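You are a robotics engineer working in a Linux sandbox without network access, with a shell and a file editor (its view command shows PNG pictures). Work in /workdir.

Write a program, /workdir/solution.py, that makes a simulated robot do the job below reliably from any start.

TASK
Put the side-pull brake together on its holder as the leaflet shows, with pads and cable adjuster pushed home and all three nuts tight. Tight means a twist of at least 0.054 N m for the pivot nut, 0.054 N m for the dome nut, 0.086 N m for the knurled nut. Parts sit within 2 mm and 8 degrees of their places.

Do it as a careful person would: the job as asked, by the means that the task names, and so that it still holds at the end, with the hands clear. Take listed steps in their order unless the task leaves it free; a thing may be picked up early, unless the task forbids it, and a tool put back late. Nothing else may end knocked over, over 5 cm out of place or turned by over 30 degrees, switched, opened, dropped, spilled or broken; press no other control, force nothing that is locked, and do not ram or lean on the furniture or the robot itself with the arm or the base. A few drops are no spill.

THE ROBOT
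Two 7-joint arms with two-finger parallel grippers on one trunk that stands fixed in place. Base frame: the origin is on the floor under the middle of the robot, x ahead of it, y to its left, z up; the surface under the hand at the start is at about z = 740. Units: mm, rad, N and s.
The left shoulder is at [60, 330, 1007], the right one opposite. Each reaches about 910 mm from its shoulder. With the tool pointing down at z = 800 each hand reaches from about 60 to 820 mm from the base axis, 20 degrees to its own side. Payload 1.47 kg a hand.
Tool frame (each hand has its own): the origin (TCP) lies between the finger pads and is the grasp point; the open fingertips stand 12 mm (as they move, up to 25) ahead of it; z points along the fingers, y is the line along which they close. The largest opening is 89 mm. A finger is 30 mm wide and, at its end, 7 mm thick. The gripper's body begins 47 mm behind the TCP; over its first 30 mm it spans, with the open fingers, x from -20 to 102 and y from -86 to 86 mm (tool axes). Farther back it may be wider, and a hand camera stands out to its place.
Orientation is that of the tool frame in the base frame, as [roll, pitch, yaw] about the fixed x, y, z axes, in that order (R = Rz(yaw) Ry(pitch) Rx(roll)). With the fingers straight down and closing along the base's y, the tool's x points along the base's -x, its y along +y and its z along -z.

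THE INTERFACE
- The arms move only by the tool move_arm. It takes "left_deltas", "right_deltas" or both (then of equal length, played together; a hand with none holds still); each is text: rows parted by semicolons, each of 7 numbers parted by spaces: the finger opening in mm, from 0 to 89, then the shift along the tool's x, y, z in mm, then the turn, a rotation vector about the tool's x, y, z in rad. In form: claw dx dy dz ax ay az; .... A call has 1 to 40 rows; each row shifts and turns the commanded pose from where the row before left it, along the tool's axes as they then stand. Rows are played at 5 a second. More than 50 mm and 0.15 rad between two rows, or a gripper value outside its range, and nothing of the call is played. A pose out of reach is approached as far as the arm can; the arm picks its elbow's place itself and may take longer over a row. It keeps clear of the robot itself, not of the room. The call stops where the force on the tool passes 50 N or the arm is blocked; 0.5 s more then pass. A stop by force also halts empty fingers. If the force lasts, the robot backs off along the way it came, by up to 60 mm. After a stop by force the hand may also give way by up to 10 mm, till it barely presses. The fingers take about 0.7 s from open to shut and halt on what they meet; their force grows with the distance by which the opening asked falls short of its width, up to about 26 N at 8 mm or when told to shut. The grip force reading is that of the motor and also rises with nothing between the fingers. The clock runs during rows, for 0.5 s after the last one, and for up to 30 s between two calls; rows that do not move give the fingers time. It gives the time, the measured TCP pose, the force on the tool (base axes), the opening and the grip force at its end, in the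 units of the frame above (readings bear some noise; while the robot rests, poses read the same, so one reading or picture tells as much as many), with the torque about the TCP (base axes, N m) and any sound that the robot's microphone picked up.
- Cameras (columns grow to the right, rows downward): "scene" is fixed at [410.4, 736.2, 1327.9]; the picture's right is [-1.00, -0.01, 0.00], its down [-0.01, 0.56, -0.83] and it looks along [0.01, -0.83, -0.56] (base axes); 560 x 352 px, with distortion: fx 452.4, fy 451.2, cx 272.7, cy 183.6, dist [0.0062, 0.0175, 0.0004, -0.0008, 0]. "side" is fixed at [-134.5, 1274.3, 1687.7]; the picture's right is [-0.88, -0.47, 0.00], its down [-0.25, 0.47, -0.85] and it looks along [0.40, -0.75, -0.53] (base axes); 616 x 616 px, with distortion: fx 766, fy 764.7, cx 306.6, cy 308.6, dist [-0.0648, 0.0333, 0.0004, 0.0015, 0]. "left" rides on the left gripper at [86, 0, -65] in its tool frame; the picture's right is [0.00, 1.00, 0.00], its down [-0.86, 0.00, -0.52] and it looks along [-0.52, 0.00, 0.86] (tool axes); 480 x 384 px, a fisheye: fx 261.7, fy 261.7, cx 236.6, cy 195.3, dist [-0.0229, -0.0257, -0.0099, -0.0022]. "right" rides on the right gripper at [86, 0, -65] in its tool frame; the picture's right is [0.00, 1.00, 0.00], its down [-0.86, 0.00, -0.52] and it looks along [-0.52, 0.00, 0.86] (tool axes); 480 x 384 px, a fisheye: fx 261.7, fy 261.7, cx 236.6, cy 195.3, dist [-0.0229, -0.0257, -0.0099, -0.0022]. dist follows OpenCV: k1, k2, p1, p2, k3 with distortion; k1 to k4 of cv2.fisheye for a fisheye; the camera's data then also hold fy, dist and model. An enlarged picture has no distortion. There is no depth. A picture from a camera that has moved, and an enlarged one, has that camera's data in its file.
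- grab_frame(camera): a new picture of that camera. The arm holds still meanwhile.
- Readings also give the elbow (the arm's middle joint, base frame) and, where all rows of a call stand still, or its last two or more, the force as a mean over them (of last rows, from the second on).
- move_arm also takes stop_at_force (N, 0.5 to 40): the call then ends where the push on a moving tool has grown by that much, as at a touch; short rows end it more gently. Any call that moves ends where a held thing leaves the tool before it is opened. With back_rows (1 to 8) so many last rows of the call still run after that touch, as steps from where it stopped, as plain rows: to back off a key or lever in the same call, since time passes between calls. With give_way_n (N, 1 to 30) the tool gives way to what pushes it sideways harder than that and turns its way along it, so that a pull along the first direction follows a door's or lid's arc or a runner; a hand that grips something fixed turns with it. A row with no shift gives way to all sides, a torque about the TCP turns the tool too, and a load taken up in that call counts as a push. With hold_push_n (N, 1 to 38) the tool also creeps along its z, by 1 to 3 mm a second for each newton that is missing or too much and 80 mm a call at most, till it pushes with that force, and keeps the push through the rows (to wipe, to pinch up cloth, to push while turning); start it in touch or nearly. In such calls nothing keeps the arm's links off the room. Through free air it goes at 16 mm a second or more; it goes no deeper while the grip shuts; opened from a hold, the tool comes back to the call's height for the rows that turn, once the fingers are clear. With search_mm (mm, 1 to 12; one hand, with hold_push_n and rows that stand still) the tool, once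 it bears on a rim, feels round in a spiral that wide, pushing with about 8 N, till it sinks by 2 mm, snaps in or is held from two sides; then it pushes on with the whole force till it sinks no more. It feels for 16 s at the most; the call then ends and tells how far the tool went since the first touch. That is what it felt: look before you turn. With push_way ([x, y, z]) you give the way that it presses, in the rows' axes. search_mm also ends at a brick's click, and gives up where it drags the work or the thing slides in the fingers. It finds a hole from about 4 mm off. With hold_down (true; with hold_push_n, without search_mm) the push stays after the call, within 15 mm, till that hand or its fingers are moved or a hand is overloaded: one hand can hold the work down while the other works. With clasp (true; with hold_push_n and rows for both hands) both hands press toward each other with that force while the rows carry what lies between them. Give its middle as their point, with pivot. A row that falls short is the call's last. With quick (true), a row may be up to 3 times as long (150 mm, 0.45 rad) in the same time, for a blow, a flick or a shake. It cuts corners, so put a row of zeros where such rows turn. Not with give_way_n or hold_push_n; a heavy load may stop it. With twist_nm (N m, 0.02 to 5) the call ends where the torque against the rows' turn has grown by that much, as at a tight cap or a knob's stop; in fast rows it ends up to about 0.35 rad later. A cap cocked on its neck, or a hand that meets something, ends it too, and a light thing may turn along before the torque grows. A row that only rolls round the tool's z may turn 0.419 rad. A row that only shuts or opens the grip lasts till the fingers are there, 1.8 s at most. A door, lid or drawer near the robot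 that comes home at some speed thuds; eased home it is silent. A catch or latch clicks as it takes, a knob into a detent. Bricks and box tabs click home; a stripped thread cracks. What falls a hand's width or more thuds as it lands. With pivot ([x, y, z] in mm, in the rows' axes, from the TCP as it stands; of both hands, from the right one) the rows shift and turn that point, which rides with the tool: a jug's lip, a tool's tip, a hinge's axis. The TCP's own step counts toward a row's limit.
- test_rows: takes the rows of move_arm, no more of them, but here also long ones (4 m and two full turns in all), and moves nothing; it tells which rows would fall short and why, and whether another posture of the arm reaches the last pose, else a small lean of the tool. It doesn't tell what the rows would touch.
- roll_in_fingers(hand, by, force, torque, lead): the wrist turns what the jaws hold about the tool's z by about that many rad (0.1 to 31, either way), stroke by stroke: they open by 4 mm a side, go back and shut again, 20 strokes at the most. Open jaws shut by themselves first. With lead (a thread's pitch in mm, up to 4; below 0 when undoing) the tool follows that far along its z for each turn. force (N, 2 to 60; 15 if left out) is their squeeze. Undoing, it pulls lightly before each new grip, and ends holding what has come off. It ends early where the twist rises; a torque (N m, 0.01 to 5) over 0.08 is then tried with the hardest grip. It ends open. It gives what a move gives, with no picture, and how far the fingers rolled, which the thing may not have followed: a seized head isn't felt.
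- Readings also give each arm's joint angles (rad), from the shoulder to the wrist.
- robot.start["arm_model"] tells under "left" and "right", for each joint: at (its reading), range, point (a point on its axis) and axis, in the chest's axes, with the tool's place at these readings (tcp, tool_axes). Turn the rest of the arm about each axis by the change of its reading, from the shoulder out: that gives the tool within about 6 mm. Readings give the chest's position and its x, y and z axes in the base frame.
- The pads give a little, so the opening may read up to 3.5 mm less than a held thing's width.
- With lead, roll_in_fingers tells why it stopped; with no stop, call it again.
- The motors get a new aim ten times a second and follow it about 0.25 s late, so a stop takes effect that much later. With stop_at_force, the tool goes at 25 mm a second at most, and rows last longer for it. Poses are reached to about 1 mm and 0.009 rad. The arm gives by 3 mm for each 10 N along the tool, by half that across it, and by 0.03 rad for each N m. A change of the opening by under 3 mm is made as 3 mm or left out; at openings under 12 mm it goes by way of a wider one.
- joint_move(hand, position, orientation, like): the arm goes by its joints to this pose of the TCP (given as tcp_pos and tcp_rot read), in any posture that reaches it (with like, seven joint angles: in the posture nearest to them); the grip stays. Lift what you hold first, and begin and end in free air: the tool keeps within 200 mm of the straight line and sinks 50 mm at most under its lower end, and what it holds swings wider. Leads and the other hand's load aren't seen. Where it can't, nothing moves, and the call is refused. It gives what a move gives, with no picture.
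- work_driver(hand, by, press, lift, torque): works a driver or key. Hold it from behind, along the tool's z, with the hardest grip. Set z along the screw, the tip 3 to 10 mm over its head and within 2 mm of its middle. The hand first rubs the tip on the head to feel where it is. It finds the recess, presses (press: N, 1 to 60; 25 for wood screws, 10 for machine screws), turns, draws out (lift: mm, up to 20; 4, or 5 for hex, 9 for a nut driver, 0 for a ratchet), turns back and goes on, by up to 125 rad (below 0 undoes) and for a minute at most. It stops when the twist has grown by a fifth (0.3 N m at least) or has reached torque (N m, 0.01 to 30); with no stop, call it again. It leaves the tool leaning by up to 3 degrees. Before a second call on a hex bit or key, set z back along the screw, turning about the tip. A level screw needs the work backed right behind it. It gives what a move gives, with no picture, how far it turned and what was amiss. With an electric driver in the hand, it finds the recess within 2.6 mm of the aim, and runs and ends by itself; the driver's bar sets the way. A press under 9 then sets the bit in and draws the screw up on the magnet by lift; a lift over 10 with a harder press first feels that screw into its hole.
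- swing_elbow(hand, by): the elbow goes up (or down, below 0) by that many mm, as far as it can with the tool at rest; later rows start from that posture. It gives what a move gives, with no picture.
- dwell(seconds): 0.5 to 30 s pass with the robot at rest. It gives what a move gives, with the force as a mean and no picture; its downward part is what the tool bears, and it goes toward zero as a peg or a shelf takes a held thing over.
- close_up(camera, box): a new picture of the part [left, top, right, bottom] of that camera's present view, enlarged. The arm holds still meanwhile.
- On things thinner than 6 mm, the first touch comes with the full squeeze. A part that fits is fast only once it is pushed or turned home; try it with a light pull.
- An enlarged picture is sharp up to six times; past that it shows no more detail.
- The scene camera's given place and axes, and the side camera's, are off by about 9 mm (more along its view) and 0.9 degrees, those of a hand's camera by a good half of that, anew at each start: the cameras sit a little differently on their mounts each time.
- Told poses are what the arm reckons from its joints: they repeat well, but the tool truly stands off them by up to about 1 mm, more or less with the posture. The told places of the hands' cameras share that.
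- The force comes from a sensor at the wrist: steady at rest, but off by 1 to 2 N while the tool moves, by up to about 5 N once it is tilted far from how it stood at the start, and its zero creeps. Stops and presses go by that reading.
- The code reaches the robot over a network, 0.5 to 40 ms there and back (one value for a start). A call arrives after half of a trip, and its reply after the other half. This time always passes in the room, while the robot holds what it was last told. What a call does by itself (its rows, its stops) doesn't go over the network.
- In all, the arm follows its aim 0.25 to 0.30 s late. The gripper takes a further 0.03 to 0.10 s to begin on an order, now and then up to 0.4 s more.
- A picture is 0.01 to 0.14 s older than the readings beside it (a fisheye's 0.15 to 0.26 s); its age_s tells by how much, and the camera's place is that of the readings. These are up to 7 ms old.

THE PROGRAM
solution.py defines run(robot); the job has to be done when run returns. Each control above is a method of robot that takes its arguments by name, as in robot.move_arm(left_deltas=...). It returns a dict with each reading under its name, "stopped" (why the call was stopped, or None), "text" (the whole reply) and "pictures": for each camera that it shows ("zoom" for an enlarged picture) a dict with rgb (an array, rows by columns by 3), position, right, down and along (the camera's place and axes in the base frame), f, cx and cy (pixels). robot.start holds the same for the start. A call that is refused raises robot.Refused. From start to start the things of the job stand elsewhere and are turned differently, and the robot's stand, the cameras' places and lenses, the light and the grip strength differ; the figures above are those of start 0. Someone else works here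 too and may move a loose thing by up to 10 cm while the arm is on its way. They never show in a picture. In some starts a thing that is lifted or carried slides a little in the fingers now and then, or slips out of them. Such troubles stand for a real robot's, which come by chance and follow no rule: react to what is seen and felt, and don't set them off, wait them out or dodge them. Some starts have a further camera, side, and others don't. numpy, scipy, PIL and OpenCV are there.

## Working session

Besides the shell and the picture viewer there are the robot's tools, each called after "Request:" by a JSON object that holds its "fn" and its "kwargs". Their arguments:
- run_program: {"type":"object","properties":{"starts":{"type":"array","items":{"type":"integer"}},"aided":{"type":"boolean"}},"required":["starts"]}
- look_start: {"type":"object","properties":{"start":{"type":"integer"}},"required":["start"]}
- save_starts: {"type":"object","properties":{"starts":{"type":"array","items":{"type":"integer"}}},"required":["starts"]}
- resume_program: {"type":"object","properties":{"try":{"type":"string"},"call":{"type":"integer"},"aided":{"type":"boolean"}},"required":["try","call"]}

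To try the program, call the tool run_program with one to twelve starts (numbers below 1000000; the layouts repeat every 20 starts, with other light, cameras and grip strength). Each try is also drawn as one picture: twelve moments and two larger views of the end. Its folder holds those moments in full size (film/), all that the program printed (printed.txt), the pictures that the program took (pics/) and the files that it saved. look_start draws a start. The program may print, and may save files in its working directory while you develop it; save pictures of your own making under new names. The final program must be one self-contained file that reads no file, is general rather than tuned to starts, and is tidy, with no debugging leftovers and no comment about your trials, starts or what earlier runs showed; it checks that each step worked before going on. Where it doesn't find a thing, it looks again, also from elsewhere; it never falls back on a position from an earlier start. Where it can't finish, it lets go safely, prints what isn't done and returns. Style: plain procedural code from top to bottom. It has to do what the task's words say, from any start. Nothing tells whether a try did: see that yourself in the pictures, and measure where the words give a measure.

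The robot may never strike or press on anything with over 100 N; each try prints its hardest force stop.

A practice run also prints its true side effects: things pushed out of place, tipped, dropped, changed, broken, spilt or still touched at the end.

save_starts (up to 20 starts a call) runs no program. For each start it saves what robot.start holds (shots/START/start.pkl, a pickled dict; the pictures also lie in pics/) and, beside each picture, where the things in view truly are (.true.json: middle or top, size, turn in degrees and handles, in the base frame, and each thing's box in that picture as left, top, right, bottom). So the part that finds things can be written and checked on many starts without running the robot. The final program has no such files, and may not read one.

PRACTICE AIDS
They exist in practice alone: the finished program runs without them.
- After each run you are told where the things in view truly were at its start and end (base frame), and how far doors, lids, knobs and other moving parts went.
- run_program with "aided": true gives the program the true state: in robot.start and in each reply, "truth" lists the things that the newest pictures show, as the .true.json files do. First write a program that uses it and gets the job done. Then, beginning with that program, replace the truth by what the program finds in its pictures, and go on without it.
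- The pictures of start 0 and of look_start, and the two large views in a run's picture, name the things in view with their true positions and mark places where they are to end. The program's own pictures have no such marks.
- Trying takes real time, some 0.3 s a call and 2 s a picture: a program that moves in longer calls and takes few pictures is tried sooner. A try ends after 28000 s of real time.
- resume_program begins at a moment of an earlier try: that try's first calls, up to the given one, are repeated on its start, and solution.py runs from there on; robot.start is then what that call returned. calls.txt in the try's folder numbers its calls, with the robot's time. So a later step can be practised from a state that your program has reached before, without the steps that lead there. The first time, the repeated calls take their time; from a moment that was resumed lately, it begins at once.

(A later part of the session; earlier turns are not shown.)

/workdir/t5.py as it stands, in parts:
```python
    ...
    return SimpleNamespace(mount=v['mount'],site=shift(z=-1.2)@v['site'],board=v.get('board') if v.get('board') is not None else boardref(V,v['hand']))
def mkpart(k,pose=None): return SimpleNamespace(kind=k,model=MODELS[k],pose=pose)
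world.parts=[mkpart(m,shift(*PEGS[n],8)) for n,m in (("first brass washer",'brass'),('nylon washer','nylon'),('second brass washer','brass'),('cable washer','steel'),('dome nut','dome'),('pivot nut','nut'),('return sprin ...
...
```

View /workdir/pics/a.png

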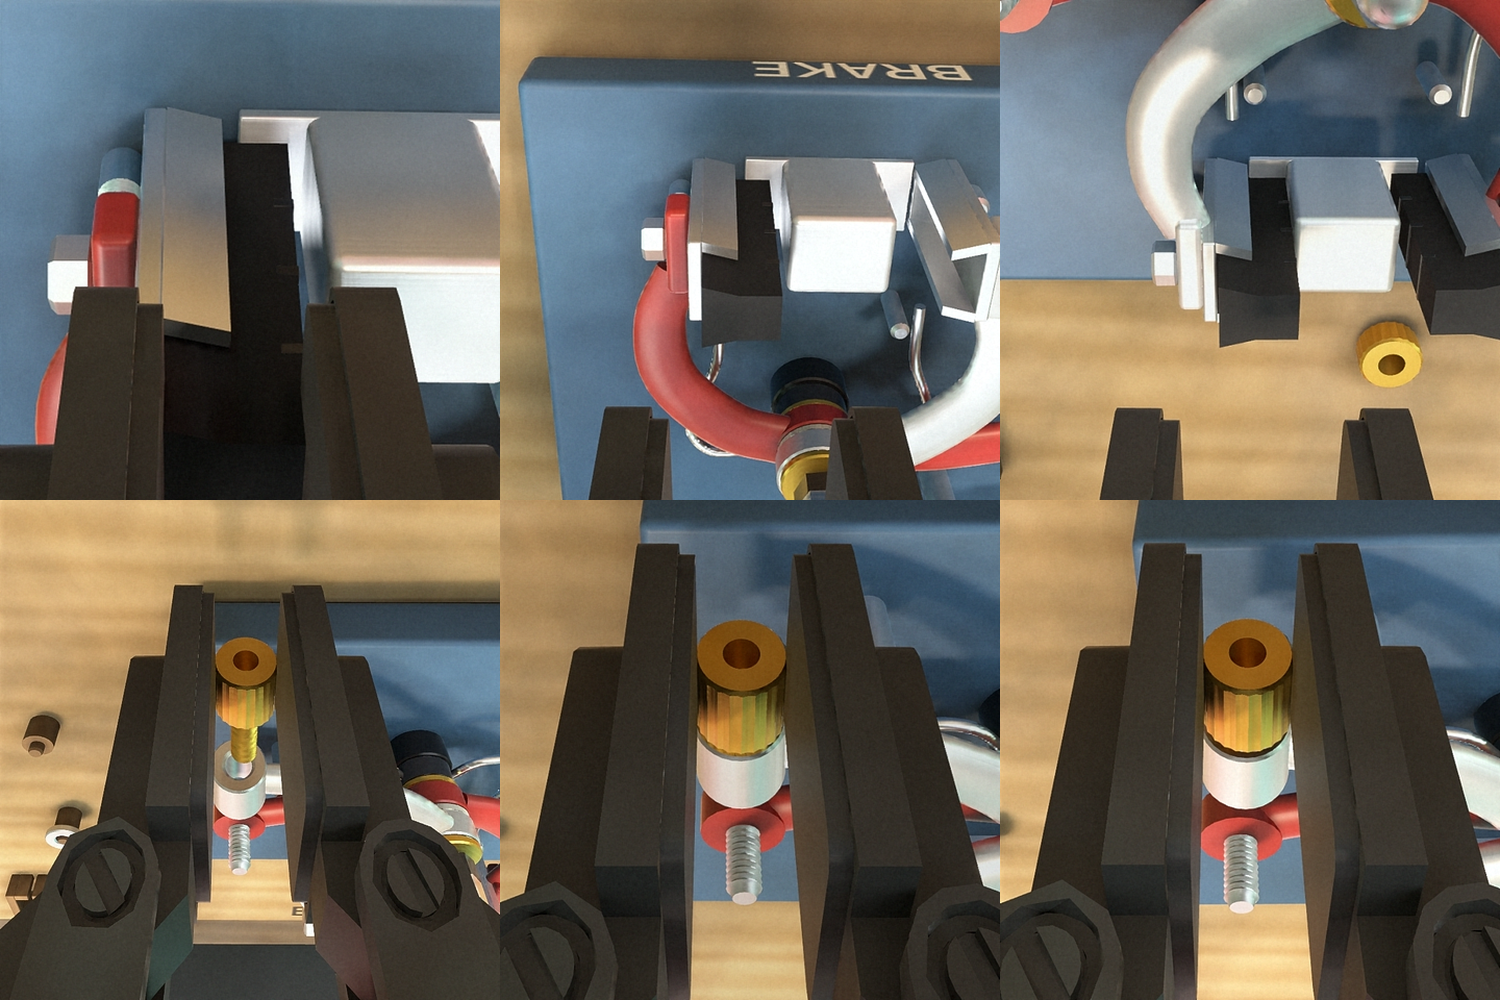

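```bash
cd /workdir; grep -c "seat " runs/01[3-9]_start2/log.txt; sed -i "s/('014'/('015'/g" t9.py; python3 t9.py
```

```text
runs/013_start2/log.txt:2
runs/014_start2/log.txt:0
runs/015_start2/log.txt:5
runs/016_start2/log.txt:0
runs/017_start2/log.txt:0
runs/018_start2/log.txt:0
runs/019_start2/log.txt:1
pivot spacer         q0.75 c0.70 d[-0.2  0.1  0.5] | ABSENT return spring        q0.07 c0.76 d[ 0.  -0.1 -0.4]
return spring        q0.69 c0.82 d[-0.3  0.1 -0.3] | ABSENT first brass washer   q0.50 c0.00 d[ 0.  -0.2 -1.2]
first brass washer   q0.67 c0.76 d[0.  0.  0.1] | ABSENT red arm              q0.13 c0.00 d[-0.  -0.2 -0.2]
red arm              q0.66 c0.75 d[ 0.1  0.1 -0.2] | ABSENT nylon washer         q0.36 c0.16 d[ 0.1  0.1 -0.4]
nylon washer         q0.72 c0.94 d[-0.5 -0.2 -0.3] | ABSENT silver arm           q0.17 c0.30 d[-0.3 -0.1  0.1]
silver arm           q0.59 c0.86 d[ 0.3  0.1 -0.3] | ABSENT second brass washer  q0.45 c0.00 d[ 0.2 -0.  -0.5]
second brass washer  q0.62 c0.69 d[-0.1 -0.1 -0.1] | ABSENT pivot nut            q0.21 c0.01 d[-0.2 -0.  -0.3]
dome nut             q0.36 c0.76 d[-0.2 -0.1 -0.4] | ABSENT red arm's pad        q0.00 c0.00 d[0. 0. 0.]
red arm's pad        q0.26 c0.69 d[ 0.  -0.   0.4] | ABSENT silver arm's pad     q0.26 c0.02 d[-0.2 -0.1  0. ]
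silver arm's pad     q0.30 c0.59 d[-0.  -0.1 -1.3] | ABSENT cable adjuster       q0.00 c0.00 d[0. 0. 0.]
```

View /workdir/pics/a.png

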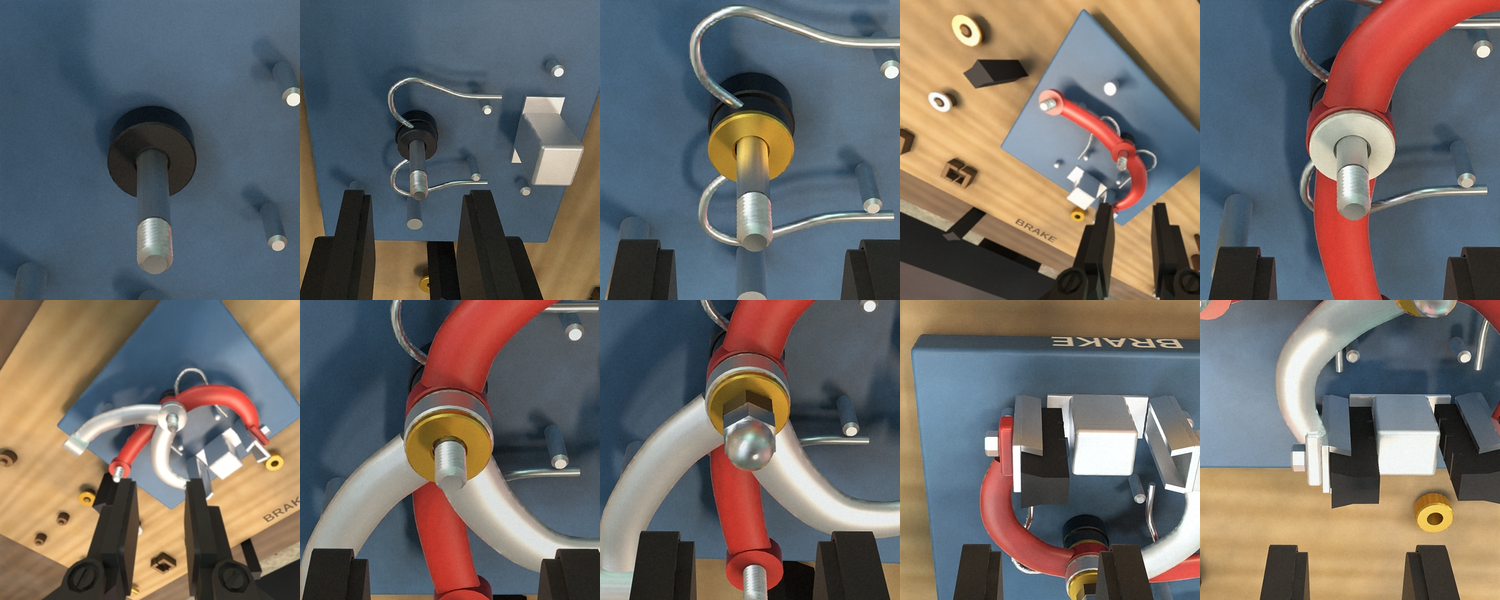

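```bash
cd /workdir; head -20 t4.py; sed -i 's/^def mkpart/world.holder=SimpleNamespace(name="holder", kind="holder", model=HOLDER, carrier=None, pose=np.eye(4), fitted=True)\ndef mkpart/' t5.py; time python3 t5.py runs/009_start5 runs/009_start7 runs/010_start0 runs/010_start11 runs/010_start3
```

```text
exec(open('/workdir/dev.py').read())
def ramp(v,a,b): return np.clip((v-a)/(b-a),0,1)
def likeness(view,board,colour):
    c=chroma(view['rgb'])-board
    light,red,yellow=c[...,0],c[...,1],c[...,2]; warm=red+yellow
    if colour=='red': return ramp(red-0.5*yellow,0.25,0.5)
    if colour=='brass': return ramp(yellow-0.5*np.abs(red),0.04,0.22)
    grey=ramp(warm,-0.12,-0.3)*ramp(warm,-0.85,-0.68)*ramp(red,0.1,0.0)
    if colour=='black': return np.minimum(ramp(warm,-0.05,-0.22)*ramp(warm,-0.85,-0.68)*ramp(light,-0.2,-0.4),ramp(-light/0.35-warm/0.2,2.3,3.4))
    return grey*ramp(light,-0.45,-0.1)
def boardref(V,hand):
    o=[]
    for v in V:
        if v['hand']==hand and v['site'] is not None and v['tag']=='cal':
            c=chroma(v['rgb']); g=np.mgrid[0:480:8,0:480:8].reshape(2,-1).T
            p=apply(inv(v['site']),on_level(v,g[:,::-1],v['site'][2,3]))
            m=(np.abs(p[:,0]+40)<130)&(np.abs(p[:,1])<235)&((np.abs(p[:,0]+14)>75)|(np.abs(p[:,1]-6)>80))
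            o.append(c[g[m,0],g[m,1]])
    return np.median(np.concatenate(o),0)
if __name__=='__main__':
009_start5 red 0.71 q0.66 dc [1.26 0.7  1.12] yaw 89/91 tilt 16/16 low -7.8 1.2s 
009_start5 silver 0.68 q0.65 dc [1.67 0.88 0.45] yaw -153/-158 tilt 29/28 low -9.1 1.3s 
009_start5 pad 0.84 q0.78 dc [1.2  0.5  0.41] yaw -175/-176 tilt 1/0 low 0.1 0.5s 
009_start5 spacer 0.81 q0.79 dc [ 0.35 -1.27  0.97] yaw 89/5 tilt 53/52 low -9.0 0.2s 
009_start5 pad 0.78 q0.80 dc [ 0.51 -0.93  0.22] yaw 12/12 tilt 0/0 low -9.4 0.5s 
009_start5 knurled 0.90 q0.89 dc [ 0.15 -0.79  0.1 ] yaw -93/-125 tilt 0/0 low -0.6 0.2s 
009_start7 red 0.70 q0.61 dc [-0.6  -0.64  1.48] yaw -0/0 tilt 7/7 low -8.4 1.2s 
009_start7 silver 0.75 q0.68 dc [ 0.32 -1.03  0.7 ] yaw 123/116 tilt 30/30 low -9.3 1.3s 
009_start7 spacer 0.47 q0.41 dc [-4.5  -0.41  8.63] yaw 0/92 tilt 93/90 low 0.0 0.2s 
009_start7 pad 0.57 q0.45 dc [-0.72 -0.33 -0.58] yaw 70/-110 tilt 91/90 low -11.9 0.5s 
009_start7 pad 0.84 q0.76 dc [-0.83  0.31 -0.74] yaw 144/144 tilt 0/0 low -0.2 0.5s 
009_start7 knurled 0.74 q0.61 dc [-0.98 -0.18  0.76] yaw -90/17 tilt 2/0 low 1.1 0.2s 
010_start0 red 0.72 q0.66 dc [-0.62  0.24  0.74] yaw 41/42 tilt 7/8 low -9.1 1.2s 
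010_start0 silver 0.72 q0.63 dc [-1.23 -0.66 -0.22] yaw -100/-99 tilt 0/1 low -1.3 1.2s 
010_start0 pad 0.78 q0.80 dc [-0.72 -0.18  0.28] yaw 128/128 tilt 0/0 low -9.0 0.4s 
010_start0 spacer 0.69 q0.73 dc [ 0.58 -0.63  3.37] yaw -91/47 tilt 1/0 low 3.7 0.2s 
010_start0 pad 0.88 q0.85 dc [ 0.45 -0.67  1.79] yaw 28/28 tilt 0/0 low 2.3 0.5s 
010_start0 knurled 0.77 q0.70 dc [ 0.36 -0.73  1.49] yaw -89/-174 tilt 3/0 low 1.6 0.2s 
010_start11 red 0.74 q0.67 dc [-0.63  0.45 -2.15] yaw -59/-58 tilt 17/17 low -1.7 1.3s 
010_start11 silver 0.73 q0.69 dc [-0.53  0.62 -1.75] yaw -6/-7 tilt 14/14 low -10.8 1.3s 
010_start11 knurled 0.87 q0.83 dc [-0.18  0.46 -1.79] yaw -91/162 tilt 0/0 low -1.2 0.2s 
010_start11 spacer 0.67 q0.80 dc [ 1.26 -0.6  -0.6 ] yaw -88/2 tilt 89/90 low -9.4 0.2s 
010_start11 pad 0.68 q0.65 dc [ 1.06 -0.11 -1.08] yaw -73/-73 tilt 90/90 low -10.2 0.5s 
010_start11 pad 0.84 q0.78 dc [ 1.19  0.28 -0.4 ] yaw 68/68 tilt 0/0 low -0.2 0.5s 
010_start3 red 0.77 q0.71 dc [-0.09 -0.62  0.74] yaw -90/-90 tilt 1/0 low -0.4 1.2s 
010_start3 silver 0.69 q0.62 dc [-1.13 -0.13  0.42] yaw -98/-101 tilt 23/23 low -0.6 1.3s 
010_start3 pad 0.84 q0.85 dc [-0.35 -0.12  0.17] yaw -47/-47 tilt 0/0 low -0.8 0.6s 
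010_start3 knurled 0.78 q0.70 dc [-0.39 -0.07  1.17] yaw -90/-141 tilt 1/0 low 0.0 0.2s 
010_start3 spacer 0.65 q0.64 dc [-0.52  0.39 -1.83] yaw -90/-110 tilt 2/0 low -8.8 0.2s 
010_start3 pad 0.59 q0.72 dc [-0.69  0.41 -2.83] yaw -168/-168 tilt 0/0 low -9.5 0.5s 
real	0m22.837s
user	0m22.764s
sys	0m0.204s
```

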